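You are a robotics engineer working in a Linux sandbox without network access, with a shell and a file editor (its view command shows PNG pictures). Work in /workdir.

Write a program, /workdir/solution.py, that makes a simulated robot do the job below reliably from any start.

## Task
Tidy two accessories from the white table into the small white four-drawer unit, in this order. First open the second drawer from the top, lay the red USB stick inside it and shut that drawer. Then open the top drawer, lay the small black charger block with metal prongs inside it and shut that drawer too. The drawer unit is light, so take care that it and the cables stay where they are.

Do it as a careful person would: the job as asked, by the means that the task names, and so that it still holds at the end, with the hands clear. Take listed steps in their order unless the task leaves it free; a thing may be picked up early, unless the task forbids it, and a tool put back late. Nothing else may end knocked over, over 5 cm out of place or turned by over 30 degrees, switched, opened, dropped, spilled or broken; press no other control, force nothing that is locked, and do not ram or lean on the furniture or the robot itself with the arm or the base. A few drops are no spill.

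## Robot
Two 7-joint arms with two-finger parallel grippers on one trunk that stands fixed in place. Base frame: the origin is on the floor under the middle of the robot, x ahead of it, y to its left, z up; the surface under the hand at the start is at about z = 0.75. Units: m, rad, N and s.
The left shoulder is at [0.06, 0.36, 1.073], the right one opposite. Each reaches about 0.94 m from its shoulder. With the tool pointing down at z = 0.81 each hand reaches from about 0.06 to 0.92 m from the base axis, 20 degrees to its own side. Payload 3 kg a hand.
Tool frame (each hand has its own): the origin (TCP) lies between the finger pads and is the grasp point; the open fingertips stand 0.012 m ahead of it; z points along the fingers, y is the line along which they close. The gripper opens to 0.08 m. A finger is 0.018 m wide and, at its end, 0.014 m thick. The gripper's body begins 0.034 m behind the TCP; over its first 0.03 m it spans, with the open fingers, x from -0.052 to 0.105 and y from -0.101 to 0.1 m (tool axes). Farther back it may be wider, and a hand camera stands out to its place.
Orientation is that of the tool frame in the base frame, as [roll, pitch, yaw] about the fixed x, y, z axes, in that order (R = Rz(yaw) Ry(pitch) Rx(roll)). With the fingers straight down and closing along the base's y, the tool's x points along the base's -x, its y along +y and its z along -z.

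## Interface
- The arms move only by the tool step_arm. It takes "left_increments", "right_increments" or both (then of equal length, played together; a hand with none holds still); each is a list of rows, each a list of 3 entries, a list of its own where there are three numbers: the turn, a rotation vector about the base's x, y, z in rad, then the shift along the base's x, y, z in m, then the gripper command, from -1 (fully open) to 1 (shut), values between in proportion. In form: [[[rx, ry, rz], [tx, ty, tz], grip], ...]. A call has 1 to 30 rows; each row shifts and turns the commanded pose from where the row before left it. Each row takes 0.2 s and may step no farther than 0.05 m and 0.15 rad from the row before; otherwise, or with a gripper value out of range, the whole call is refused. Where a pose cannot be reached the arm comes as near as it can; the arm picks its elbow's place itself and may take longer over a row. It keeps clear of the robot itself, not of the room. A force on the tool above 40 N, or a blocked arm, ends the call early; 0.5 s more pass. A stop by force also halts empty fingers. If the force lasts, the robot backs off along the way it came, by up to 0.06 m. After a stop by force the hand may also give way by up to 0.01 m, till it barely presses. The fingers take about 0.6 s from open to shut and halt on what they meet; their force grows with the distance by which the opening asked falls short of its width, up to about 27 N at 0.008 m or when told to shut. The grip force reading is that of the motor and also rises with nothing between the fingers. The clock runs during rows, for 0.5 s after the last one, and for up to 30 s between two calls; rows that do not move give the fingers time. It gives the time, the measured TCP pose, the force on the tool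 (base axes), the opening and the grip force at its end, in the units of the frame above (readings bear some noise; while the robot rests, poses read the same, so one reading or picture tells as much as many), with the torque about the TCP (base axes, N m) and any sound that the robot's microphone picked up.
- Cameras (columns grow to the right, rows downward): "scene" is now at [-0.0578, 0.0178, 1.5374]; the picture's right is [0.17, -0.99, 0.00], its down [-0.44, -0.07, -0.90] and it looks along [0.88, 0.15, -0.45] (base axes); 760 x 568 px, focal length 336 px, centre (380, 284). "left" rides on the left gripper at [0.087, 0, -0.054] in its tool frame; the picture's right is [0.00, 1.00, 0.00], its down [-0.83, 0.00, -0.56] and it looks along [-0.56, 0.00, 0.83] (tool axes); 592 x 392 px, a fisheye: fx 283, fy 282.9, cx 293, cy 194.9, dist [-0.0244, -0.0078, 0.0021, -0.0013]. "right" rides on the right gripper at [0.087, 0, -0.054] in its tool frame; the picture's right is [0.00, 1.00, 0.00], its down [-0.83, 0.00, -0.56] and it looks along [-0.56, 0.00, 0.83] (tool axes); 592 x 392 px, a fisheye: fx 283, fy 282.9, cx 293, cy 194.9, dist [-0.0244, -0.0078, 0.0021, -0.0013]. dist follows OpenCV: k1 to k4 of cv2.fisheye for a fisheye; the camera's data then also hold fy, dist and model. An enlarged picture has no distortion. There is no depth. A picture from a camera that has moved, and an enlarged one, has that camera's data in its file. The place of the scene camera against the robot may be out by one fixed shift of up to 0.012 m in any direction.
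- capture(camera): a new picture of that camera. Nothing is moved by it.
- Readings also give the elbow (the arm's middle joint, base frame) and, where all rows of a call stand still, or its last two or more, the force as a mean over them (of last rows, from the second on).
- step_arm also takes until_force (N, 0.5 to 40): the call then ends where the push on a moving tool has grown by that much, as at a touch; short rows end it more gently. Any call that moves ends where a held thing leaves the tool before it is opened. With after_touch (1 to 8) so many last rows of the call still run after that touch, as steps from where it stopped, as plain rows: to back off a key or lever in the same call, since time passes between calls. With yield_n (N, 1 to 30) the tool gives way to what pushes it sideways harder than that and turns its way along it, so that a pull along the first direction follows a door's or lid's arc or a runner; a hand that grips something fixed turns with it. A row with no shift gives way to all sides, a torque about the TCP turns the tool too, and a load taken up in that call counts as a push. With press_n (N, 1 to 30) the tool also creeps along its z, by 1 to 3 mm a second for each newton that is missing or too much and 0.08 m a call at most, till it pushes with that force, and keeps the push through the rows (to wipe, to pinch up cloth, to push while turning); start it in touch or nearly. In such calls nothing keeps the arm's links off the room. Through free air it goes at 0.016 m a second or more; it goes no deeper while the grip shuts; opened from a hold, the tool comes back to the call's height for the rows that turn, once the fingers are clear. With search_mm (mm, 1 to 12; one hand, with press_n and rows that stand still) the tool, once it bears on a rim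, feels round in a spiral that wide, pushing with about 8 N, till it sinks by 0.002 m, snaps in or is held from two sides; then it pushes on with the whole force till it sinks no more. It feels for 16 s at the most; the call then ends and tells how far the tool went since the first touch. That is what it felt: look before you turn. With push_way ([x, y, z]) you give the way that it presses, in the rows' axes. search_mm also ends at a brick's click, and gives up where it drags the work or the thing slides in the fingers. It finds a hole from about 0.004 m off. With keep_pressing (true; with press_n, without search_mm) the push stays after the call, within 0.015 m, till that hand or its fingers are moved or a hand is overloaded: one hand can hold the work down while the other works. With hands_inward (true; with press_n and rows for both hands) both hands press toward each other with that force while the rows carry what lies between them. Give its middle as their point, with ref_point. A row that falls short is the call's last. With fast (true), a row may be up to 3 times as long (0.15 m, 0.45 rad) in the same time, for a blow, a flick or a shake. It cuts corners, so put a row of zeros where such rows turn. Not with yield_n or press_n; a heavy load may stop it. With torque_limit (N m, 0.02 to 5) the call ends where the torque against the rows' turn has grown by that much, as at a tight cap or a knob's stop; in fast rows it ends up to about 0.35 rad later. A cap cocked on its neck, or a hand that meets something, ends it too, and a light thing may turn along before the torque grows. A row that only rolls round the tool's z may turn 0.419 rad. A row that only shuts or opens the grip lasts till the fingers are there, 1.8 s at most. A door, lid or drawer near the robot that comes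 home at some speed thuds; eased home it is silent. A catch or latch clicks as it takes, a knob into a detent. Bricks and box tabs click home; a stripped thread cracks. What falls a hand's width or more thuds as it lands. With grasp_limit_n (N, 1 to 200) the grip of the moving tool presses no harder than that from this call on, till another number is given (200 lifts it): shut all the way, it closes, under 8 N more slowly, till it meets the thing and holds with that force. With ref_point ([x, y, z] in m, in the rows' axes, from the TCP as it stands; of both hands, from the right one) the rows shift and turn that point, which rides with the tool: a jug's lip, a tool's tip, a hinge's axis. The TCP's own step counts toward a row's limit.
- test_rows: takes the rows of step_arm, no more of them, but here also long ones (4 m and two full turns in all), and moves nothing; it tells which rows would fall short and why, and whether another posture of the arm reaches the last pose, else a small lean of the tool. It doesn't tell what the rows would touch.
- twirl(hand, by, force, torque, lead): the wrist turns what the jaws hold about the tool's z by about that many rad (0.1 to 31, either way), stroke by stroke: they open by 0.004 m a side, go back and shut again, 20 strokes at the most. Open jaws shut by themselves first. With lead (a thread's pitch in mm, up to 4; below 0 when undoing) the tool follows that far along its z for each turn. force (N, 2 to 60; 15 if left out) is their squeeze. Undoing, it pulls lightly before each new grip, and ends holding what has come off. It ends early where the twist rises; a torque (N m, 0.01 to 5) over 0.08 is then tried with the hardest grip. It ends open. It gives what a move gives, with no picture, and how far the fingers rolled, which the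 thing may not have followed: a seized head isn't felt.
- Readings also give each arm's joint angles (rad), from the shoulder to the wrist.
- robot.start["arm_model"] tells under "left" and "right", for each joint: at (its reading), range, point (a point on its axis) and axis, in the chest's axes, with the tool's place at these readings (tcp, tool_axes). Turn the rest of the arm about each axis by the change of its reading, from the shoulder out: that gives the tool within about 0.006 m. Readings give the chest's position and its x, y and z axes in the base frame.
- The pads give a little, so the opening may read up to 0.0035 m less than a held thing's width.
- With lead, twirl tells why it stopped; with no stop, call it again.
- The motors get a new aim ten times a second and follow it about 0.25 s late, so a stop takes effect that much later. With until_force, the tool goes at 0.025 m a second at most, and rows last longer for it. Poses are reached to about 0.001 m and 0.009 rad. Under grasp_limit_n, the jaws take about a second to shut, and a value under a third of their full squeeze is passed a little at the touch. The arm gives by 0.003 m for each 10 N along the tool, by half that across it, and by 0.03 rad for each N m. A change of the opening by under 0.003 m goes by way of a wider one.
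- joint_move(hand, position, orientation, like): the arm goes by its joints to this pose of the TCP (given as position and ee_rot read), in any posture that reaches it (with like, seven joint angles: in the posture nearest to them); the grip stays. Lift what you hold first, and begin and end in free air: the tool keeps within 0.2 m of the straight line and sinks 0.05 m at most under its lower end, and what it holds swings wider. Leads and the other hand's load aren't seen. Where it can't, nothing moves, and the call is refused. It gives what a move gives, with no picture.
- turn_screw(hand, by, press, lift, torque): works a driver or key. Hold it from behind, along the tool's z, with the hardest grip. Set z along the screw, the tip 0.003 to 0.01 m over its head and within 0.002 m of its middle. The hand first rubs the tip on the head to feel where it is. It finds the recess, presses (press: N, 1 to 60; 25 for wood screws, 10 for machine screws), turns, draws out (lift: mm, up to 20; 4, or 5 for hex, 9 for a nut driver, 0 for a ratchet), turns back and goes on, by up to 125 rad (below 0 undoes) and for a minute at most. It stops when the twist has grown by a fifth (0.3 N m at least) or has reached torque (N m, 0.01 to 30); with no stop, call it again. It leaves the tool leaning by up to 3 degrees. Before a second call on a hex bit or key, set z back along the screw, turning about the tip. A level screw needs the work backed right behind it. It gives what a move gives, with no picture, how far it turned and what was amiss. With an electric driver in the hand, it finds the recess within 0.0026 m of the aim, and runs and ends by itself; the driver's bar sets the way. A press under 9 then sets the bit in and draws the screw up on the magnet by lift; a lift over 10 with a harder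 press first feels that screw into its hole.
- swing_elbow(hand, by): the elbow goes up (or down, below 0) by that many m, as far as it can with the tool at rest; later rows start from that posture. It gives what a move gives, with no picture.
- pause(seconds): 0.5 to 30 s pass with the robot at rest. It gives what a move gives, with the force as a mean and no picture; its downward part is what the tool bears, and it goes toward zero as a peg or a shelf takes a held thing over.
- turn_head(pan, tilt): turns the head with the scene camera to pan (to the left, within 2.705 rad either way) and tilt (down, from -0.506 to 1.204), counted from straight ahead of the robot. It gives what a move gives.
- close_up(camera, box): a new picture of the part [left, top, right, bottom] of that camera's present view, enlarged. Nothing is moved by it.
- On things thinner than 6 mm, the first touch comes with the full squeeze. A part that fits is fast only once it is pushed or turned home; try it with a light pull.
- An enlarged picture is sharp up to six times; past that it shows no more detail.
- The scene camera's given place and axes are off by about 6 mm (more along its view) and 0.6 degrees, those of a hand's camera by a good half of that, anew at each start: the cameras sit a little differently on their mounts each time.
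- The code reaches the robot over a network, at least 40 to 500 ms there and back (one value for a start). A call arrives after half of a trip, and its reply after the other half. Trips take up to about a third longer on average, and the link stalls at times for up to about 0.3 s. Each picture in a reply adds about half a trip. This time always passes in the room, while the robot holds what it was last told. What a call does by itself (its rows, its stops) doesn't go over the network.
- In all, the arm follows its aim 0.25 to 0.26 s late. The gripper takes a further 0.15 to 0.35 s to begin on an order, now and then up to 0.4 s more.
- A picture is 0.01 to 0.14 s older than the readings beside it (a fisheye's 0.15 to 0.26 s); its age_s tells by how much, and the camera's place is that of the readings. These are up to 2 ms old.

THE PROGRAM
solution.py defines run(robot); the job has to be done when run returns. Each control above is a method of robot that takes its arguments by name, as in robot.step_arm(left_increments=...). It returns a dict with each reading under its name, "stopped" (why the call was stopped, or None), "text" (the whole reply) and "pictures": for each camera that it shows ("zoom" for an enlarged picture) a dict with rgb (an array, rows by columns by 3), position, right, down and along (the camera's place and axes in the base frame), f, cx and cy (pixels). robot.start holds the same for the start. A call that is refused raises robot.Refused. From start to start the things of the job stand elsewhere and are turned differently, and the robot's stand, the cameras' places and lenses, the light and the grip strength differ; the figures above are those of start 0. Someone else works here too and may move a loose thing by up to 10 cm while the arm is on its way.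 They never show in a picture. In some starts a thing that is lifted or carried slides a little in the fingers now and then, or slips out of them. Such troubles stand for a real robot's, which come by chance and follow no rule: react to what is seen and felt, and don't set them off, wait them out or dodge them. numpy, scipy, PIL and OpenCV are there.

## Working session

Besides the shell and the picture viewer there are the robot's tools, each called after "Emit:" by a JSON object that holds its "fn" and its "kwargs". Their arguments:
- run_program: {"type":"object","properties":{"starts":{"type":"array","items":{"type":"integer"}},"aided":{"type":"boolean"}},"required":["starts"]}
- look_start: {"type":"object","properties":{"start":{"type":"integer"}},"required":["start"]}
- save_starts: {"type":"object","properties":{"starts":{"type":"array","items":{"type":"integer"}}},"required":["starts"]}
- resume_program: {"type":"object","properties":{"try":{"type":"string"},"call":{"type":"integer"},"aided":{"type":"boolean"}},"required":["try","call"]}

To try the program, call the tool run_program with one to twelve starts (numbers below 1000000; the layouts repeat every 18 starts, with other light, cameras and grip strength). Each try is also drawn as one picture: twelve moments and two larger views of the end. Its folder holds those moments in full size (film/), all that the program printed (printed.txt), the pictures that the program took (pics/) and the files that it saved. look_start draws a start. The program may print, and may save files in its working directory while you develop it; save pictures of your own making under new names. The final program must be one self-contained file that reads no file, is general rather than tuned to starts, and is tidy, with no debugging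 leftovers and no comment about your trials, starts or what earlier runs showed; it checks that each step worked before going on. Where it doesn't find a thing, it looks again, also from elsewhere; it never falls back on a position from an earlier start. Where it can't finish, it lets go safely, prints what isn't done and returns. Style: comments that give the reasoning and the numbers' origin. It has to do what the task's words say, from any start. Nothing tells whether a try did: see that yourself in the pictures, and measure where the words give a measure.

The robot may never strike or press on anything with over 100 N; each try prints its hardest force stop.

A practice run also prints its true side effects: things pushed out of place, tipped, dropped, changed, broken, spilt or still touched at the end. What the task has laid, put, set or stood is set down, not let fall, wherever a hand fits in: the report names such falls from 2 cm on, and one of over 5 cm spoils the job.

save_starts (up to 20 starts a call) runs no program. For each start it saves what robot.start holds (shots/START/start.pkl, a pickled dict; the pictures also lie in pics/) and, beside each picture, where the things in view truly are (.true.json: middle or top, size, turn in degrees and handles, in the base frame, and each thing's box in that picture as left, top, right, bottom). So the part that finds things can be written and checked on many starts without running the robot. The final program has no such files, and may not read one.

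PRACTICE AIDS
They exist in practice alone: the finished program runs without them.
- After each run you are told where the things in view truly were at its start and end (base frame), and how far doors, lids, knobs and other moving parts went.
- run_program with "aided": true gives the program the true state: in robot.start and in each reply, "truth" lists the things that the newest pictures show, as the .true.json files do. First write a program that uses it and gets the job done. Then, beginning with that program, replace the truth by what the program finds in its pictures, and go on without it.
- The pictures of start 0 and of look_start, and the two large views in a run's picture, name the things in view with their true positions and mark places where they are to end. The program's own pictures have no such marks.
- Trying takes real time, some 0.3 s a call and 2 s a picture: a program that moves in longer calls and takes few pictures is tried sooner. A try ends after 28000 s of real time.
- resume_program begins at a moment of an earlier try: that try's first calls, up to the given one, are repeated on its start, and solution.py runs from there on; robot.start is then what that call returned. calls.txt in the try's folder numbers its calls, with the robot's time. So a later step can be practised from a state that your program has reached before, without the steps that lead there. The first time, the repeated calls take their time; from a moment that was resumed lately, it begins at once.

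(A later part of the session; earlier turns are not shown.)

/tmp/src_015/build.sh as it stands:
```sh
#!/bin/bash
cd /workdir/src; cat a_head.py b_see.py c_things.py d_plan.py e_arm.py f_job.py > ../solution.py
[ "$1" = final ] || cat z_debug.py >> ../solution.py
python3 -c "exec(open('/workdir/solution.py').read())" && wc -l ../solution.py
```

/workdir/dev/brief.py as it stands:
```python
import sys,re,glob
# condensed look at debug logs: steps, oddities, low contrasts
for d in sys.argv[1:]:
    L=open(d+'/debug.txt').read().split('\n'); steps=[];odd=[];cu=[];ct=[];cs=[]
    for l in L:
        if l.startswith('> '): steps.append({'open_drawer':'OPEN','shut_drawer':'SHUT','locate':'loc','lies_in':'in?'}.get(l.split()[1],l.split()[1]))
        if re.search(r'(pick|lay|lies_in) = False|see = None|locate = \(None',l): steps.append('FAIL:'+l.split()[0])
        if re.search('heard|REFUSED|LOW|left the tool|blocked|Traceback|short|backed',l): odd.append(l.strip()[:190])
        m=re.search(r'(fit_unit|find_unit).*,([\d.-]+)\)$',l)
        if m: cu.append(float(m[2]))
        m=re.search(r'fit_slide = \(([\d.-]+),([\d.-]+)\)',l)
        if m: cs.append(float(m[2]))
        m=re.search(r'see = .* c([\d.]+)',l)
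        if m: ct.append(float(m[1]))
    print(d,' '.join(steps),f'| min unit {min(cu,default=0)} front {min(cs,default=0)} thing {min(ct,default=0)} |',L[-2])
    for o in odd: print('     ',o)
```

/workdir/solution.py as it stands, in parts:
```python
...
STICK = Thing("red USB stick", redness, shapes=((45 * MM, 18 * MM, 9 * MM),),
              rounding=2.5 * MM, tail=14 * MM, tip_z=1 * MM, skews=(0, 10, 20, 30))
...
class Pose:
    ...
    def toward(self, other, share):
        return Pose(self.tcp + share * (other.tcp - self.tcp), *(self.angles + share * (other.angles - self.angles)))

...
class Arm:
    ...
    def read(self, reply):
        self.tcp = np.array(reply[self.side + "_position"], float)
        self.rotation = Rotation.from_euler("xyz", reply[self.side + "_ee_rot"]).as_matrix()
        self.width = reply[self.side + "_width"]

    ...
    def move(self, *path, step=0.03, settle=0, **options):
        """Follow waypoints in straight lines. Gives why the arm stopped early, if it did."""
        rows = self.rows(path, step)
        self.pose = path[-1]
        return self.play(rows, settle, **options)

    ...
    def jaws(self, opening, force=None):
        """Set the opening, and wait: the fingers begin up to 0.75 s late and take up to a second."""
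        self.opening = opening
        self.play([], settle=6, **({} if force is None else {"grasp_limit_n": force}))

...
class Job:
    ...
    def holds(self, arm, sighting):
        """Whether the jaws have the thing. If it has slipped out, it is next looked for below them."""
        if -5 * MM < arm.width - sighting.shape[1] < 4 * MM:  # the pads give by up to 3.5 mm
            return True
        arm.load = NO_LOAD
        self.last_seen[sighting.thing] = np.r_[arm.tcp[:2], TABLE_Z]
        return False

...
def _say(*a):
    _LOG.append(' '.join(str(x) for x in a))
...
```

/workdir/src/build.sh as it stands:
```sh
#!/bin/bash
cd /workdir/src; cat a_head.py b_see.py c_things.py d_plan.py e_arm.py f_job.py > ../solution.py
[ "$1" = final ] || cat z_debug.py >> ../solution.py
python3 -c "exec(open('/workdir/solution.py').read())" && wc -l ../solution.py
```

Emit:
{"fn": "run_program", "kwargs": {"starts": [54,55,56,57,58,59,60,62,63,64,65,66], "aided": true}}

```text
start 54: the program ran to its end; ended at 396 s after 144 calls; force stops 0; side effects: none; picture: runs/016_start54/film.png
truly, at the start (base frame, m): second mini drawer middle [0.982, -0.056, 0.874], slid to 0.0 (shut 0.0, open 0.15); usb stick middle [0.901, -0.208, 0.754], turned 137.0 degrees; top mini drawer middle [0.982, -0.056, 0.927], slid to 0.0 (shut 0.0, open 0.15); plug charger middle [0.8, 0.07, 0.762], turned -90.0 degrees; thin white cable usb-c plug middle [0.577, 0.008, 0.753], turned 4.0 degrees; beige cable usb-a plug middle [0.603, -0.312, 0.754], turned 132.0 degrees; grey cable usb-a plug middle [0.616, -0.029, 0.754], turned -88.0 degrees; beige cable usb-c plug middle [0.677, -0.297, 0.753], turned -104.0 degrees; thin white cable middle [0.61, -0.043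, 0.752]; beige cable middle [0.694, -0.384, 0.753]; thick white cable usb-c plug middle [0.697, -0.27, 0.753], turned -42.0 degrees; thin white cable usb-a plug middle [0.761, -0.025, 0.754], turned 177.0 degrees; ivory cable usb-c plug middle [0.681, -0.051, 0.753], turned 27.0 degrees; grey cable middle [0.589, -0.171, 0.753]; ivory cable middle [0.652, -0.202, 0.752]; thick white cable usb-a plug middle [0.719, -0.381, 0.754], turned -88.0 degrees
truly, at the end (base frame, m): second mini drawer middle [0.979, -0.057, 0.874], slid to 0.0 (shut 0.0, open 0.15); usb stick middle [0.942, -0.071, 0.869], turned -159.0 degrees; drawer top [0.975, -0.057, 0.865], turned -90.0 degrees; top mini drawer middle [0.979, -0.057, 0.927], slid to 0.0003 (shut 0.0, open 0.15); plug charger middle [0.966, -0.064, 0.929], turned -10.0 degrees; drawer top [0.975, -0.057, 0.917], turned -90.0 degrees; beige cable usb-a plug middle [0.603, -0.312, 0.754], turned 132.0 degrees
truly, parts that move: second mini drawer slides from 0 (shut) to 150 (open) mm: 0 at the start, 0 to 139.9 on the way, 0 at the end; top mini drawer slides from 0 (shut) to 150 (open) mm: 0 at the start, 0 to 138.3 on the way, 0.3 at the end; third mini drawer slides from 0 (shut) to 150 (open) mm: 0 at the start, 0 to 0.1 on the way, 0.1 at the end; bottom mini drawer slides from 0 (shut) to 150 (open) mm: 0 at the start, 0 to 0.2 on the way, 0.1 at the end
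The USB stick is in the second drawer, the charger in the top one, and both are shut.

start 55: the program ran to its end; ended at 357 s after 144 calls; force stops 0; side effects: none; picture: runs/016_start55/film.png
truly, at the start (base frame, m): second mini drawer middle [0.982, -0.007, 0.874], slid to 0.0 (shut 0.0, open 0.15); usb stick middle [0.887, -0.143, 0.754], turned -27.0 degrees; top mini drawer middle [0.982, -0.007, 0.927], slid to 0.0 (shut 0.0, open 0.15); plug charger middle [0.8, 0.12, 0.762], turned -90.0 degrees; beige cable usb-c plug middle [0.677, -0.247, 0.753], turned -104.0 degrees; beige cable usb-a plug middle [0.603, -0.262, 0.754], turned 132.0 degrees; thick white cable usb-c plug middle [0.697, -0.22, 0.753], turned -42.0 degrees; ivory cable middle [0.651, -0.153, 0.752]; ivory cable usb-a plug middle [0.739, -0.252, 0.754], turned -106.0 degrees; beige cable middle [0.694, -0.334, 0.753]; grey cable middle [0.589, -0.121, 0.753]; thin white cable usb-c plug middle [0.577, 0.058, 0.753], turned 4.0 degrees; thick white cable usb-a plug middle [0.719, -0.331, 0.754], turned -88.0 degrees; thick white cable middle [0.754, -0.316, 0.754]; grey cable usb-a plug middle [0.616, 0.021, 0.754], turned -89.0 degrees; grey cable usb-c plug middle [0.727, -0.071, 0.753], turned 131.0 degrees
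truly, at the end (base frame, m): second mini drawer middle [0.979, -0.006, 0.874], slid to 0.0 (shut 0.0, open 0.15); usb stick middle [0.955, -0.012, 0.869], turned 25.0 degrees; top mini drawer middle [0.979, -0.006, 0.927], slid to -0.0 (shut 0.0, open 0.15); plug charger middle [0.959, -0.006, 0.929], turned -8.0 degrees; drawer top [0.974, -0.006, 0.917], turned -91.0 degrees; beige cable usb-a plug middle [0.603, -0.262, 0.754], turned 132.0 degrees
truly, parts that move: second mini drawer slides from 0 (shut) to 150 (open) mm: 0 at the start, 0 to 137.7 on the way, 0 at the end; top mini drawer slides from 0 (shut) to 150 (open) mm: 0 at the start, 0 to 140.3 on the way, -0 at the end; third mini drawer slides from 0 (shut) to 150 (open) mm: 0 at the start, 0 to 0.1 on the way, 0.1 at the end; bottom mini drawer slides from 0 (shut) to 150 (open) mm: 0 at the start, 0 to 0.2 on the way, 0 at the end
The USB stick is in the second drawer, the charger in the top one, and both are shut.

start 56: the program ran to its end; ended at 364 s after 145 calls; force stops 0; side effects: none; picture: runs/016_start56/film.png
truly, at the start (base frame, m): second mini drawer middle [0.932, 0.043, 0.874], slid to 0.0 (shut 0.0, open 0.15); usb stick middle [0.954, -0.257, 0.754], turned 72.0 degrees; top mini drawer middle [0.932, 0.043, 0.927], slid to 0.0 (shut 0.0, open 0.15); plug charger middle [0.75, 0.17, 0.762], turned -90.0 degrees; beige cable usb-a plug middle [0.553, -0.212, 0.754], turned 132.0 degrees; grey cable middle [0.539, -0.071, 0.753]; ivory cable middle [0.601, -0.103, 0.752]; beige cable usb-c plug middle [0.627, -0.197, 0.753], turned -104.0 degrees; thick white cable usb-c plug middle [0.647, -0.17, 0.753], turned -42.0 degrees; thin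 white cable usb-c plug middle [0.527, 0.108, 0.753], turned 4.0 degrees; grey cable usb-a plug middle [0.566, 0.071, 0.754], turned -89.0 degrees; beige cable middle [0.644, -0.284, 0.753]; thin white cable middle [0.56, 0.057, 0.752]; ivory cable usb-a plug middle [0.689, -0.202, 0.754], turned -106.0 degrees; ivory cable usb-c plug middle [0.631, 0.049, 0.753], turned 27.0 degrees; thin white cable usb-a plug middle [0.711, 0.075, 0.754], turned 177.0 degrees
truly, at the end (base frame, m): second mini drawer middle [0.93, 0.043, 0.874], slid to 0.0 (shut 0.0, open 0.15); usb stick middle [0.904, 0.036, 0.869], turned 31.0 degrees; top mini drawer middle [0.93, 0.043, 0.927], slid to 0.0 (shut 0.0, open 0.15); plug charger middle [0.919, 0.04, 0.929], turned -25.0 degrees; beige cable usb-a plug middle [0.553, -0.212, 0.754], turned 132.0 degrees; beige cable middle [0.644, -0.284, 0.753]
truly, parts that move: second mini drawer slides from 0 (shut) to 150 (open) mm: 0 at the start, 0 to 138.1 on the way, 0 at the end; top mini drawer slides from 0 (shut) to 150 (open) mm: 0 at the start, 0 to 139.5 on the way, 0 at the end; third mini drawer slides from 0 (shut) to 150 (open) mm: 0 at the start, 0 to 0 on the way, 0 at the end; bottom mini drawer slides from 0 (shut) to 150 (open) mm: 0 at the start, 0 to 0.1 on the way, 0.1 at the end
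The USB stick is in the second drawer, the charger in the top one, and both are shut.

start 57: the program ran to its end; ended at 305 s after 130 calls; force stops 0; side effects: none; picture: runs/016_start57/film.png
truly, at the start (base frame, m): second mini drawer middle [0.982, -0.006, 0.874], slid to 0.0 (shut 0.0, open 0.15); usb stick middle [0.898, -0.354, 0.754], turned 55.0 degrees; top mini drawer middle [0.982, -0.006, 0.927], slid to 0.0 (shut 0.0, open 0.15); plug charger middle [0.8, 0.12, 0.762], turned -90.0 degrees; beige cable usb-a plug middle [0.603, -0.262, 0.754], turned 132.0 degrees; beige cable usb-c plug middle [0.677, -0.247, 0.753], turned -104.0 degrees; beige cable middle [0.694, -0.334, 0.753]; thick white cable usb-c plug middle [0.697, -0.22, 0.753], turned -42.0 degrees; thick white cable usb-a plug middle [0.719, -0.331, 0.754], turned -88.0 degrees; ivory cable usb-a plug middle [0.739, -0.252, 0.754], turned -106.0 degrees; thick white cable middle [0.754, -0.316, 0.754]; ivory cable middle [0.652, -0.152, 0.752]; grey cable middle [0.589, -0.121, 0.753]; thin white cable usb-c plug middle [0.577, 0.058, 0.753], turned 4.0 degrees; grey cable usb-c plug middle [0.727, -0.071, 0.753], turned 131.0 degrees; grey cable usb-a plug middle [0.616, 0.021, 0.754], turned -88.0 degrees
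truly, at the end (base frame, m): second mini drawer middle [0.981, -0.006, 0.874], slid to 0.0 (shut 0.0, open 0.15); usb stick middle [0.96, -0.013, 0.869], turned 24.0 degrees; drawer top [0.977, -0.006, 0.865], turned -91.0 degrees; top mini drawer middle [0.981, -0.006, 0.927], slid to -0.0 (shut 0.0, open 0.15); plug charger middle [0.961, -0.005, 0.929], turned -28.0 degrees; drawer top [0.977, -0.006, 0.917], turned -91.0 degrees; beige cable usb-a plug middle [0.603, -0.262, 0.754], turned 132.0 degrees
truly, parts that move: second mini drawer slides from 0 (shut) to 150 (open) mm: 0 at the start, 0 to 139.3 on the way, 0 at the end; top mini drawer slides from 0 (shut) to 150 (open) mm: 0 at the start, 0 to 138.4 on the way, -0 at the end; third mini drawer slides from 0 (shut) to 150 (open) mm: 0 at the start, 0 to 0 on the way, 0 at the end; bottom mini drawer slides from 0 (shut) to 150 (open) mm: 0 at the start, 0 to 0 on the way, 0 at the end
The USB stick is in the second drawer, the charger in the top one, and both are shut.

start 58: the program ran to its end; ended at 362 s after 145 calls; force stops 0; side effects: none; picture: runs/016_start58/film.png
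truly, at the start (base frame, m): second mini drawer middle [0.932, 0.044, 0.874], slid to 0.0 (shut 0.0, open 0.15); usb stick middle [0.95, -0.271, 0.754], turned 63.0 degrees; top mini drawer middle [0.932, 0.044, 0.927], slid to 0.0 (shut 0.0, open 0.15); plug charger middle [0.75, 0.17, 0.762], turned -90.0 degrees; thin white cable usb-c plug middle [0.527, 0.108, 0.753], turned 4.0 degrees; grey cable usb-a plug middle [0.566, 0.071, 0.754], turned -88.0 degrees; thin white cable middle [0.56, 0.057, 0.752]; beige cable middle [0.644, -0.284, 0.753]; beige cable usb-a plug middle [0.553, -0.212, 0.754], turned 132.0 degrees; thick white cable usb-a plug middle [0.669, -0.281, 0.754], turned -88.0 degrees; beige cable usb-c plug middle [0.627, -0.197, 0.753], turned -104.0 degrees; thick white cable middle [0.704, -0.266, 0.754]; ivory cable usb-c plug middle [0.631, 0.049, 0.753], turned 27.0 degrees; ivory cable usb-a plug middle [0.689, -0.202, 0.754], turned -106.0 degrees; thick white cable usb-c plug middle [0.647, -0.17, 0.753], turned -42.0 degrees; ivory cable middle [0.602, -0.102, 0.752]
truly, at the end (base frame, m): second mini drawer middle [0.929, 0.044, 0.874], slid to 0.0005 (shut 0.0, open 0.15); usb stick middle [0.906, 0.035, 0.869], turned 30.0 degrees; top mini drawer middle [0.929, 0.044, 0.927], slid to 0.0003 (shut 0.0, open 0.15); plug charger middle [0.916, 0.036, 0.929], turned -26.0 degrees; beige cable usb-a plug middle [0.553, -0.212, 0.754], turned 132.0 degrees; beige cable middle [0.644, -0.284, 0.753]
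truly, parts that move: second mini drawer slides from 0 (shut) to 150 (open) mm: 0 at the start, 0 to 137.8 on the way, 0.5 at the end; top mini drawer slides from 0 (shut) to 150 (open) mm: 0 at the start, 0 to 140.5 on the way, 0.3 at the end; third mini drawer slides from 0 (shut) to 150 (open) mm: 0 at the start, 0 to 0 on the way, 0 at the end; bottom mini drawer slides from 0 (shut) to 150 (open) mm: 0 at the start, 0 to 0.1 on the way, 0.1 at the end
The USB stick is in the second drawer, the charger in the top one, and both are shut.

start 59: the program ran to its end; ended at 300 s after 130 calls; force stops 0; side effects: none; picture: runs/016_start59/film.png
truly, at the start (base frame, m): second mini drawer middle [0.932, 0.043, 0.874], slid to 0.0 (shut 0.0, open 0.15); usb stick middle [0.906, -0.356, 0.754], turned 7.0 degrees; top mini drawer middle [0.932, 0.043, 0.927], slid to 0.0 (shut 0.0, open 0.15); plug charger middle [0.75, 0.17, 0.762], turned -90.0 degrees; beige cable usb-c plug middle [0.627, -0.197, 0.753], turned -104.0 degrees; thick white cable usb-c plug middle [0.647, -0.17, 0.753], turned -42.0 degrees; ivory cable usb-a plug middle [0.689, -0.202, 0.754], turned -106.0 degrees; beige cable usb-a plug middle [0.553, -0.212, 0.754], turned 132.0 degrees; beige cable middle [0.644, -0.284, 0.753]; thick white cable usb-a plug middle [0.669, -0.281, 0.754], turned -88.0 degrees; thick white cable middle [0.704, -0.266, 0.754]; ivory cable middle [0.601, -0.103, 0.752]; grey cable middle [0.539, -0.071, 0.753]; grey cable usb-c plug middle [0.677, -0.021, 0.753], turned 131.0 degrees
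truly, at the end (base frame, m): second mini drawer middle [0.929, 0.043, 0.874], slid to 0.0 (shut 0.0, open 0.15); usb stick middle [0.9, 0.034, 0.869], turned 31.0 degrees; top mini drawer middle [0.929, 0.043, 0.927], slid to 0.0006 (shut 0.0, open 0.15); plug charger middle [0.914, 0.038, 0.929], turned -25.0 degrees; beige cable usb-a plug middle [0.553, -0.212, 0.754], turned 132.0 degrees
truly, parts that move: second mini drawer slides from 0 (shut) to 150 (open) mm: 0 at the start, 0 to 138.8 on the way, 0 at the end; top mini drawer slides from 0 (shut) to 150 (open) mm: 0 at the start, 0 to 138.8 on the way, 0.6 at the end; third mini drawer slides from 0 (shut) to 150 (open) mm: 0 at the start, 0 to 0 on the way, 0 at the end; bottom mini drawer slides from 0 (shut) to 150 (open) mm: 0 at the start, 0 to 0.1 on the way, 0 at the end; station power switch turns from -12 (shut) to 12 (open) degrees: -12 at the start, -12 to -12 on the way, -12 at the end
The USB stick is in the second drawer, the charger in the top one, and both are shut.

start 60: the program ran to its end; ended at 366 s after 145 calls; force stops 0; side effects: none; picture: runs/016_start60/film.png
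truly, at the start (base frame, m): second mini drawer middle [0.982, -0.006, 0.874], slid to 0.0 (shut 0.0, open 0.15); usb stick middle [0.959, -0.293, 0.754], turned 135.0 degrees; top mini drawer middle [0.982, -0.006, 0.927], slid to 0.0 (shut 0.0, open 0.15); plug charger middle [0.8, 0.12, 0.762], turned -90.0 degrees; beige cable usb-a plug middle [0.603, -0.262, 0.754], turned 132.0 degrees; beige cable usb-c plug middle [0.677, -0.247, 0.753], turned -104.0 degrees; beige cable middle [0.694, -0.334, 0.753]; thin white cable usb-c plug middle [0.577, 0.058, 0.753], turned 4.0 degrees; thick white cable usb-c plug middle [0.697, -0.22, 0.753], turned -42.0 degrees; thick white cable usb-a plug middle [0.719, -0.331, 0.754], turned -88.0 degrees; ivory cable usb-a plug middle [0.739, -0.252, 0.754], turned -106.0 degrees; ivory cable middle [0.652, -0.152, 0.752]; thick white cable middle [0.754, -0.316, 0.754]; grey cable usb-a plug middle [0.616, 0.021, 0.754], turned -88.0 degrees; grey cable middle [0.589, -0.121, 0.753]; thin white cable middle [0.61, 0.007, 0.752]
truly, at the end (base frame, m): second mini drawer middle [0.981, -0.007, 0.874], slid to 0.0 (shut 0.0, open 0.15); usb stick middle [0.94, -0.022, 0.869], turned -155.0 degrees; drawer top [0.977, -0.007, 0.865], turned -90.0 degrees; top mini drawer middle [0.98, -0.007, 0.927], slid to 0.0012 (shut 0.0, open 0.15); plug charger middle [0.968, -0.015, 0.929], turned -25.0 degrees; drawer top [0.976, -0.007, 0.917], turned -90.0 degrees; beige cable usb-a plug middle [0.603, -0.262, 0.754], turned 132.0 degrees
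truly, parts that move: second mini drawer slides from 0 (shut) to 150 (open) mm: 0 at the start, 0 to 139.7 on the way, 0 at the end; top mini drawer slides from 0 (shut) to 150 (open) mm: 0 at the start, 0 to 140.7 on the way, 1.2 at the end; third mini drawer slides from 0 (shut) to 150 (open) mm: 0 at the start, 0 to 0 on the way, 0 at the end; bottom mini drawer slides from 0 (shut) to 150 (open) mm: 0 at the start, 0 to 0.2 on the way, 0.2 at the end
The USB stick is in the second drawer, the charger in the top one, and both are shut.

start 62: the program ran to its end; ended at 409 s after 145 calls; force stops 0; side effects: none; picture: runs/016_start62/film.png
truly, at the start (base frame, m): second mini drawer middle [0.982, -0.057, 0.874], slid to 0.0 (shut 0.0, open 0.15); usb stick middle [0.96, -0.259, 0.754], turned 84.0 degrees; top mini drawer middle [0.982, -0.057, 0.927], slid to 0.0 (shut 0.0, open 0.15); plug charger middle [0.8, 0.07, 0.762], turned -90.0 degrees; beige cable usb-a plug middle [0.603, -0.312, 0.754], turned 132.0 degrees; thin white cable usb-c plug middle [0.577, 0.008, 0.753], turned 4.0 degrees; grey cable middle [0.589, -0.171, 0.753]; grey cable usb-a plug middle [0.616, -0.029, 0.754], turned -89.0 degrees; thin white cable middle [0.61, -0.043, 0.752]; ivory cable middle [0.651, -0.203, 0.752]; beige cable usb-c plug middle [0.677, -0.297, 0.753], turned -104.0 degrees; thick white cable usb-c plug middle [0.697, -0.27, 0.753], turned -42.0 degrees; ivory cable usb-c plug middle [0.681, -0.051, 0.753], turned 27.0 degrees; beige cable middle [0.694, -0.384, 0.753]; thin white cable usb-a plug middle [0.761, -0.025, 0.754], turned 177.0 degrees; thick white cable usb-a plug middle [0.719, -0.381, 0.754], turned -88.0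 degrees
truly, at the end (base frame, m): second mini drawer middle [0.98, -0.058, 0.874], slid to 0.0 (shut 0.0, open 0.15); usb stick middle [0.95, -0.066, 0.869], turned 31.0 degrees; drawer top [0.976, -0.058, 0.865], turned -90.0 degrees; top mini drawer middle [0.98, -0.058, 0.927], slid to -0.0 (shut 0.0, open 0.15); plug charger middle [0.967, -0.056, 0.929], turned -12.0 degrees; drawer top [0.976, -0.058, 0.917], turned -90.0 degrees; beige cable usb-a plug middle [0.603, -0.312, 0.754], turned 132.0 degrees
truly, parts that move: second mini drawer slides from 0 (shut) to 150 (open) mm: 0 at the start, 0 to 136.6 on the way, 0 at the end; top mini drawer slides from 0 (shut) to 150 (open) mm: 0 at the start, 0 to 138.8 on the way, -0 at the end; third mini drawer slides from 0 (shut) to 150 (open) mm: 0 at the start, 0 to 0.1 on the way, 0.1 at the end; bottom mini drawer slides from 0 (shut) to 150 (open) mm: 0 at the start, 0 to 0.3 on the way, 0.3 at the end
The USB stick is in the second drawer, the charger in the top one, and both are shut.

start 63: the program ran to its end; ended at 367 s after 144 calls; force stops 0; side effects: none; picture: runs/016_start63/film.png
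truly, at the start (base frame, m): second mini drawer middle [0.982, -0.006, 0.874], slid to 0.0 (shut 0.0, open 0.15); usb stick middle [0.91, -0.168, 0.754], turned -130.0 degrees; top mini drawer middle [0.982, -0.006, 0.927], slid to 0.0 (shut 0.0, open 0.15); plug charger middle [0.8, 0.12, 0.762], turned -90.0 degrees; thin white cable usb-c plug middle [0.577, 0.058, 0.753], turned 4.0 degrees; grey cable usb-a plug middle [0.616, 0.021, 0.754], turned -88.0 degrees; thin white cable middle [0.61, 0.007, 0.752]; beige cable usb-a plug middle [0.603, -0.262, 0.754], turned 132.0 degrees; ivory cable usb-c plug middle [0.681, -0.001, 0.753], turned 27.0 degrees; beige cable usb-c plug middle [0.677, -0.247, 0.753], turned -104.0 degrees; beige cable middle [0.694, -0.334, 0.753]; thin white cable usb-a plug middle [0.761, 0.025, 0.754], turned 177.0 degrees; thick white cable usb-c plug middle [0.697, -0.22, 0.753], turned -42.0 degrees; thick white cable usb-a plug middle [0.719, -0.331, 0.754], turned -88.0 degrees; ivory cable middle [0.652, -0.152, 0.752]; grey cable middle [0.589, -0.121, 0.753]
truly, at the end (base frame, m): second mini drawer middle [0.98, -0.007, 0.874], slid to 0.0 (shut 0.0, open 0.15); top mini drawer middle [0.98, -0.007, 0.927], slid to -0.0 (shut 0.0, open 0.15); plug charger middle [0.966, -0.023, 0.929], turned -33.0 degrees; drawer top [0.976, -0.007, 0.917], turned -90.0 degrees; beige cable usb-a plug middle [0.603, -0.262, 0.754], turned 132.0 degrees
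truly, parts that move: second mini drawer slides from 0 (shut) to 150 (open) mm: 0 at the start, 0 to 138.8 on the way, 0 at the end; top mini drawer slides from 0 (shut) to 150 (open) mm: 0 at the start, 0 to 137.9 on the way, -0 at the end; third mini drawer slides from 0 (shut) to 150 (open) mm: 0 at the start, 0 to 0.1 on the way, 0.1 at the end; bottom mini drawer slides from 0 (shut) to 150 (open) mm: 0 at the start, 0 to 0.3 on the way, 0.3 at the end
The USB stick is in the second drawer, the charger in the top one, and both are shut.

start 64: the program ran to its end; ended at 352 s after 144 calls; force stops 0; side effects: none; picture: runs/016_start64/film.png
truly, at the start (base frame, m): second mini drawer middle [0.932, 0.043, 0.874], slid to 0.0 (shut 0.0, open 0.15); usb stick middle [0.939, -0.235, 0.754], turned 51.0 degrees; top mini drawer middle [0.932, 0.043, 0.927], slid to 0.0 (shut 0.0, open 0.15); plug charger middle [0.75, 0.17, 0.762], turned -90.0 degrees; ivory cable usb-a plug middle [0.689, -0.202, 0.754], turned -106.0 degrees; beige cable usb-c plug middle [0.627, -0.197, 0.753], turned -104.0 degrees; thick white cable usb-c plug middle [0.647, -0.17, 0.753], turned -42.0 degrees; thick white cable usb-a plug middle [0.669, -0.281, 0.754], turned -88.0 degrees; thick white cable middle [0.704, -0.266, 0.754]; beige cable middle [0.644, -0.284, 0.753]; beige cable usb-a plug middle [0.553, -0.212, 0.754], turned 132.0 degrees; thin white cable usb-c plug middle [0.527, 0.108, 0.753], turned 4.0 degrees; ivory cable middle [0.601, -0.103, 0.752]; grey cable usb-a plug middle [0.566, 0.071, 0.754], turned -89.0 degrees; thin white cable middle [0.56, 0.057, 0.752]; grey cable middle [0.539, -0.071, 0.753]
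truly, at the end (base frame, m): second mini drawer middle [0.931, 0.045, 0.874], slid to 0.0 (shut 0.0, open 0.15); usb stick middle [0.904, 0.036, 0.869], turned 30.0 degrees; top mini drawer middle [0.931, 0.045, 0.927], slid to -0.0 (shut 0.0, open 0.15); plug charger middle [0.912, 0.036, 0.929], turned -24.0 degrees; beige cable usb-a plug middle [0.553, -0.212, 0.754], turned 132.0 degrees
truly, parts that move: second mini drawer slides from 0 (shut) to 150 (open) mm: 0 at the start, 0 to 140.7 on the way, 0 at the end; top mini drawer slides from 0 (shut) to 150 (open) mm: 0 at the start, 0 to 137.6 on the way, -0 at the end; third mini drawer slides from 0 (shut) to 150 (open) mm: 0 at the start, 0 to 0 on the way, 0 at the end; bottom mini drawer slides from 0 (shut) to 150 (open) mm: 0 at the start, 0 to 0.2 on the way, 0.2 at the end
The USB stick is in the second drawer, the charger in the top one, and both are shut.

start 65: the program ran to its end; ended at 349 s after 144 calls; force stops 0; side effects: none; picture: runs/016_start65/film.png
truly, at the start (base frame, m): second mini drawer middle [0.982, -0.007, 0.874], slid to 0.0 (shut 0.0, open 0.15); usb stick middle [0.947, -0.217, 0.754], turned -141.0 degrees; top mini drawer middle [0.982, -0.007, 0.927], slid to 0.0 (shut 0.0, open 0.15); plug charger middle [0.8, 0.12, 0.762], turned -90.0 degrees; thin white cable usb-c plug middle [0.577, 0.058, 0.753], turned 4.0 degrees; grey cable usb-a plug middle [0.616, 0.021, 0.754], turned -89.0 degrees; beige cable usb-a plug middle [0.603, -0.262, 0.754], turned 132.0 degrees; thin white cable middle [0.61, 0.007, 0.752]; grey cable middle [0.589, -0.121, 0.753]; beige cable usb-c plug middle [0.677, -0.247, 0.753], turned -104.0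 degrees
truly, at the end (base frame, m): second mini drawer middle [0.98, -0.007, 0.874], slid to 0.0 (shut 0.0, open 0.15); usb stick middle [0.938, -0.021, 0.869], turned -154.0 degrees; top mini drawer middle [0.98, -0.007, 0.927], slid to -0.0 (shut 0.0, open 0.15); plug charger middle [0.96, -0.005, 0.929], turned -26.0 degrees; drawer top [0.976, -0.007, 0.917], turned -90.0 degrees; beige cable usb-a plug middle [0.603, -0.262, 0.754], turned 132.0 degrees
truly, parts that move: second mini drawer slides from 0 (shut) to 150 (open) mm: 0 at the start, 0 to 139.6 on the way, 0 at the end; top mini drawer slides from 0 (shut) to 150 (open) mm: 0 at the start, 0 to 137.2 on the way, -0 at the end; third mini drawer slides from 0 (shut) to 150 (open) mm: 0 at the start, 0 to 0 on the way, 0 at the end; bottom mini drawer slides from 0 (shut) to 150 (open) mm: 0 at the start, 0 to 0.2 on the way, 0.2 at the end
The USB stick is in the second drawer, the charger in the top one, and both are shut.

start 66: the program ran to its end; ended at 300 s after 130 calls; force stops 0; side effects: none; picture: runs/016_start66/film.png
truly, at the start (base frame, m): second mini drawer middle [0.982, 0.093, 0.874], slid to 0.0 (shut 0.0, open 0.15); usb stick middle [0.891, -0.248, 0.754], turned -121.0 degrees; top mini drawer middle [0.982, 0.093, 0.927], slid to 0.0 (shut 0.0, open 0.15); plug charger middle [0.8, 0.22, 0.762], turned -90.0 degrees; beige cable usb-a plug middle [0.603, -0.162, 0.754], turned 132.0 degrees; beige cable middle [0.694, -0.234, 0.753]; beige cable usb-c plug middle [0.677, -0.147, 0.753], turned -104.0 degrees; thick white cable usb-a plug middle [0.719, -0.231, 0.754], turned -88.0 degrees; thick white cable usb-c plug middle [0.697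, -0.12, 0.753], turned -42.0 degrees; ivory cable usb-a plug middle [0.739, -0.152, 0.754], turned -106.0 degrees; thick white cable middle [0.754, -0.216, 0.754]; ivory cable middle [0.651, -0.053, 0.752]; grey cable middle [0.589, -0.021, 0.753]; thin white cable usb-c plug middle [0.577, 0.158, 0.753], turned 4.0 degrees; grey cable usb-a plug middle [0.616, 0.121, 0.754], turned -89.0 degrees
truly, at the end (base frame, m): second mini drawer middle [0.981, 0.095, 0.874], slid to 0.0 (shut 0.0, open 0.15); usb stick middle [0.938, 0.08, 0.869], turned -169.0 degrees; top mini drawer middle [0.981, 0.095, 0.927], slid to -0.0 (shut 0.0, open 0.15); plug charger middle [0.966, 0.084, 0.929], turned -20.0 degrees; thin white cable usb-c plug middle [0.577, 0.158, 0.753], turned 4.0 degrees
truly, parts that move: second mini drawer slides from 0 (shut) to 150 (open) mm: 0 at the start, 0 to 138.9 on the way, 0 at the end; top mini drawer slides from 0 (shut) to 150 (open) mm: 0 at the start, 0 to 139.7 on the way, -0 at the end; third mini drawer slides from 0 (shut) to 150 (open) mm: 0 at the start, 0 to 0 on the way, 0 at the end; bottom mini drawer slides from 0 (shut) to 150 (open) mm: 0 at the start, 0 to 0 on the way, 0 at the end
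The USB stick is in the second drawer, the charger in the top one, and both are shut.
```

```bash
cd /workdir; python3 dev/brief.py runs/016_*; grep -n "TRUE usb" runs/016_start63/debug.txt | tail -8; ls runs/016_start63 runs/016_start63/film
```

```text
runs/016_start54 loc slide loc OPEN loc pick lay in? SHUT loc OPEN loc pick lay in? SHUT SHUT | min unit 0.733 front 1.217 thing 0.51 | calls 144 low 0.854 real 517
runs/016_start55 loc slide loc OPEN loc pick lay in? SHUT loc OPEN loc pick lay in? SHUT SHUT | min unit 0.698 front 1.164 thing 0.54 | calls 144 low 0.859 real 461
runs/016_start56 loc slide loc OPEN loc pick lay in? SHUT loc OPEN loc pick lay in? SHUT SHUT | min unit 0.657 front 1.339 thing 0.49 | calls 145 low 0.815 real 471
runs/016_start57 loc OPEN loc pick lay in? SHUT loc OPEN loc pick lay in? SHUT SHUT | min unit 0.549 front 0.783 thing 0.56 | calls 130 low 0.872 real 408
runs/016_start58 loc slide loc OPEN loc pick lay in? SHUT loc OPEN loc pick lay in? SHUT SHUT | min unit 0.83 front 1.315 thing 0.58 | calls 145 low 0.835 real 469
      [80] l [810.1  43.9 890. ] w0.3 F[0.7, 0.7, 0.6] [] t206.2  heard: thud
runs/016_start59 loc OPEN loc pick lay in? SHUT loc OPEN loc pick lay in? SHUT SHUT | min unit 0.846 front 1.543 thing 0.54 | calls 130 low 0.887 real 414
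      [65] l [809.9  44.6 892. ] w0.2 F[-0.3, 0.3, -0.6] [] t150.3  heard: thud
      [122] l [808.2  43.1 943.7] w0.0 F[-1.3, 0.2, -0.2] [] t286.2  heard: thud
runs/016_start60 loc slide loc OPEN loc pick lay in? SHUT loc OPEN loc pick lay in? SHUT SHUT | min unit 0.727 front 1.149 thing 0.56 | calls 145 low 0.789 real 468
runs/016_start62 loc slide loc OPEN loc pick lay in? SHUT loc OPEN loc pick lay in? SHUT SHUT | min unit 0.879 front 1.041 thing 0.49 | calls 145 low 0.79 real 531
      [137] r [859.5 -57.9 943.6] w0.1 F[-0.5, -0.3, 0.3] [] t391.5  heard: thud
runs/016_start63 loc slide loc OPEN loc pick lay in? SHUT loc OPEN loc pick lay in? SHUT SHUT | min unit 0.615 front 1.049 thing 0.48 | calls 144 low 0.853 real 464
runs/016_start64 loc slide loc OPEN loc pick lay in? SHUT loc OPEN loc pick lay in? SHUT SHUT | min unit 0.824 front 0.89 thing 0.67 | calls 144 low 0.853 real 487
      [136] l [810.7  45.6 942.7] w0.0 F[-0.7, 0.1, -0.6] [] t338.3  heard: thud
runs/016_start65 loc slide loc OPEN loc pick lay in? SHUT loc OPEN loc pick lay in? SHUT SHUT | min unit 0.58 front 0.951 thing 0.59 | calls 144 low 0.79 real 444
runs/016_start66 loc OPEN loc pick lay in? SHUT loc OPEN loc pick lay in? SHUT SHUT | min unit 0.774 front 1.258 thing 0.57 | calls 130 low 0.856 real 406
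      [122] l [860.9  92.8 945.7] w0.1 F[-0.7, -0.3, 0.3] [] t287.1  heard: thud
50:      TRUE usb [0.803, -0.021, 0.893] -155.0 2
52:      TRUE usb [0.803, -0.021, 0.873] -155.0 2
54:      TRUE usb [0.803, -0.021, 0.869] -158.0 0
63:      TRUE usb [0.807, -0.021, 0.869] -158.0 0
65:      TRUE usb [0.93, -0.022, 0.869] -158.0 0
67:      TRUE usb [0.935, -0.022, 0.869] -158.0 0
69:      TRUE usb [0.942, -0.022, 0.869] -158.0 0
80:      TRUE usb [0.94, -0.023, 0.87] -158.0 0
runs/016_start63:
calls.txt
debug.txt
film
film.png
pics
printed.txt
solution.py

runs/016_start63/film:
00_0s.png
01_20s.png
02_36s.png
03_61s.png
04_85s.png
05_107s.png
06_141s.png
07_168s.png
08_213s.png
09_255s.png
10_302s.png
11_367s.png
```

View /workdir/runs/016_start63/film.png

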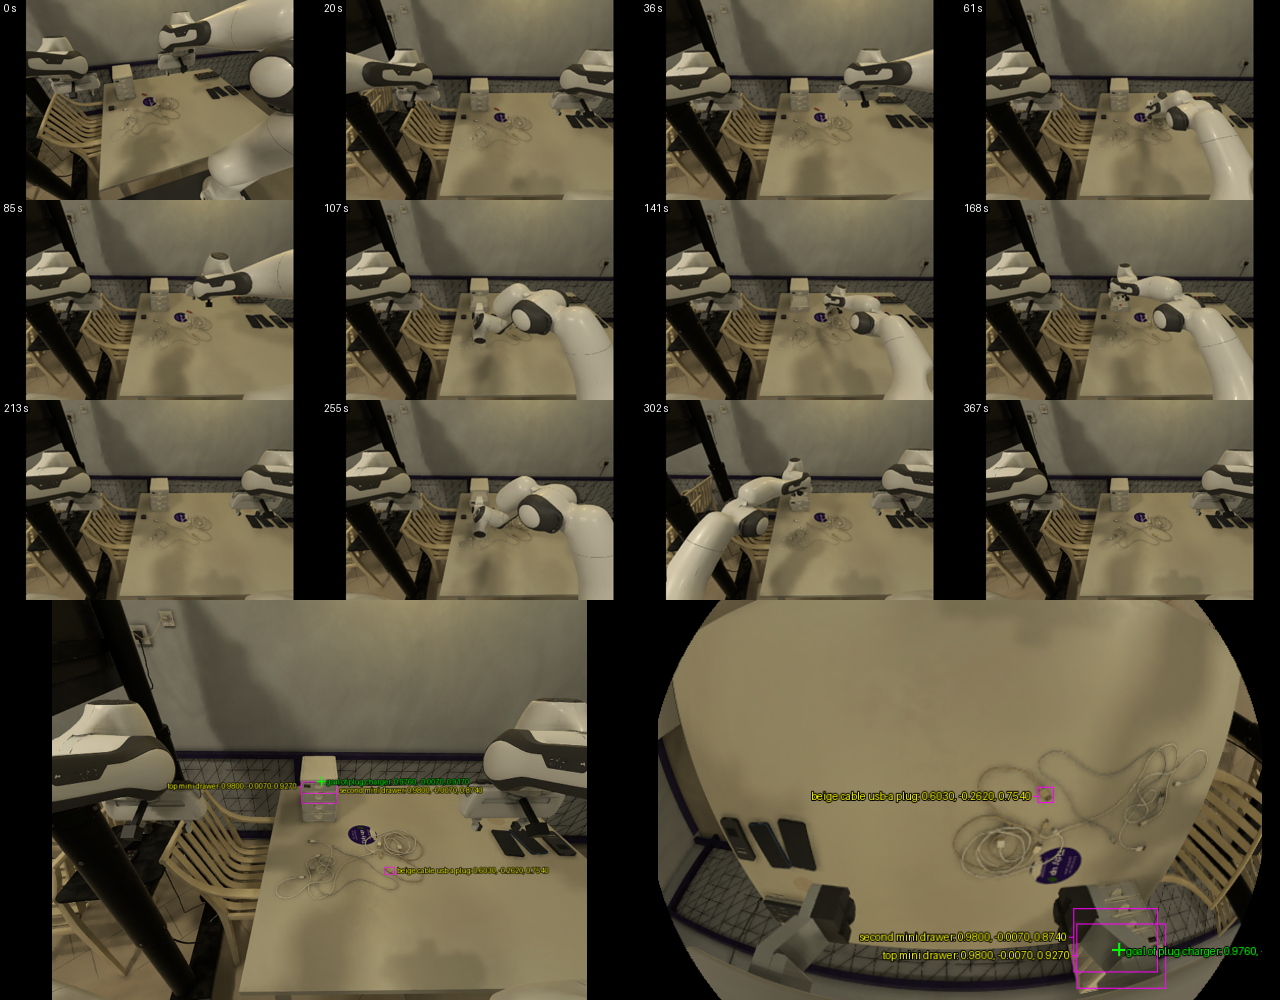

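```bash
cd /workdir; cat > src/z_drop.py <<'E'

# ======== development only: let the thing go somewhere along the carry, to exercise the recovery
_carry = Job.carry; _done = set()
def _carry2(self, arm, sighting, path, step):
    if len(path) > 1 and sighting.thing not in _done:
        _done.add(sighting.thing)
        rng = np.random.default_rng(int(self.robot.start['pictures']['scene']['rgb'].sum()) + len(_done))
        f = rng.uniform(0.45, 0.95) if sighting.thing is STICK else rng.uniform(0.1, 0.9)
        _say('   DROP at', round(f, 2))
        if not _carry(self, arm, sighting, path[:1], step): return False
        arm.move(path[0].toward(path[1], f), step=step)
        arm.jaws(arm.width + 0.008); arm.jaws(0)
        return self.holds(arm, sighting) and _carry(self, arm, sighting, path[1:], step)
    return _carry(self, arm, sighting, path, step)
Job.carry = _carry2
E
src/build.sh; cat src/z_drop.py >> solution.py; python3 -c "exec(open('/workdir/solution.py').read())"
```

```text
1332 ../solution.py
```

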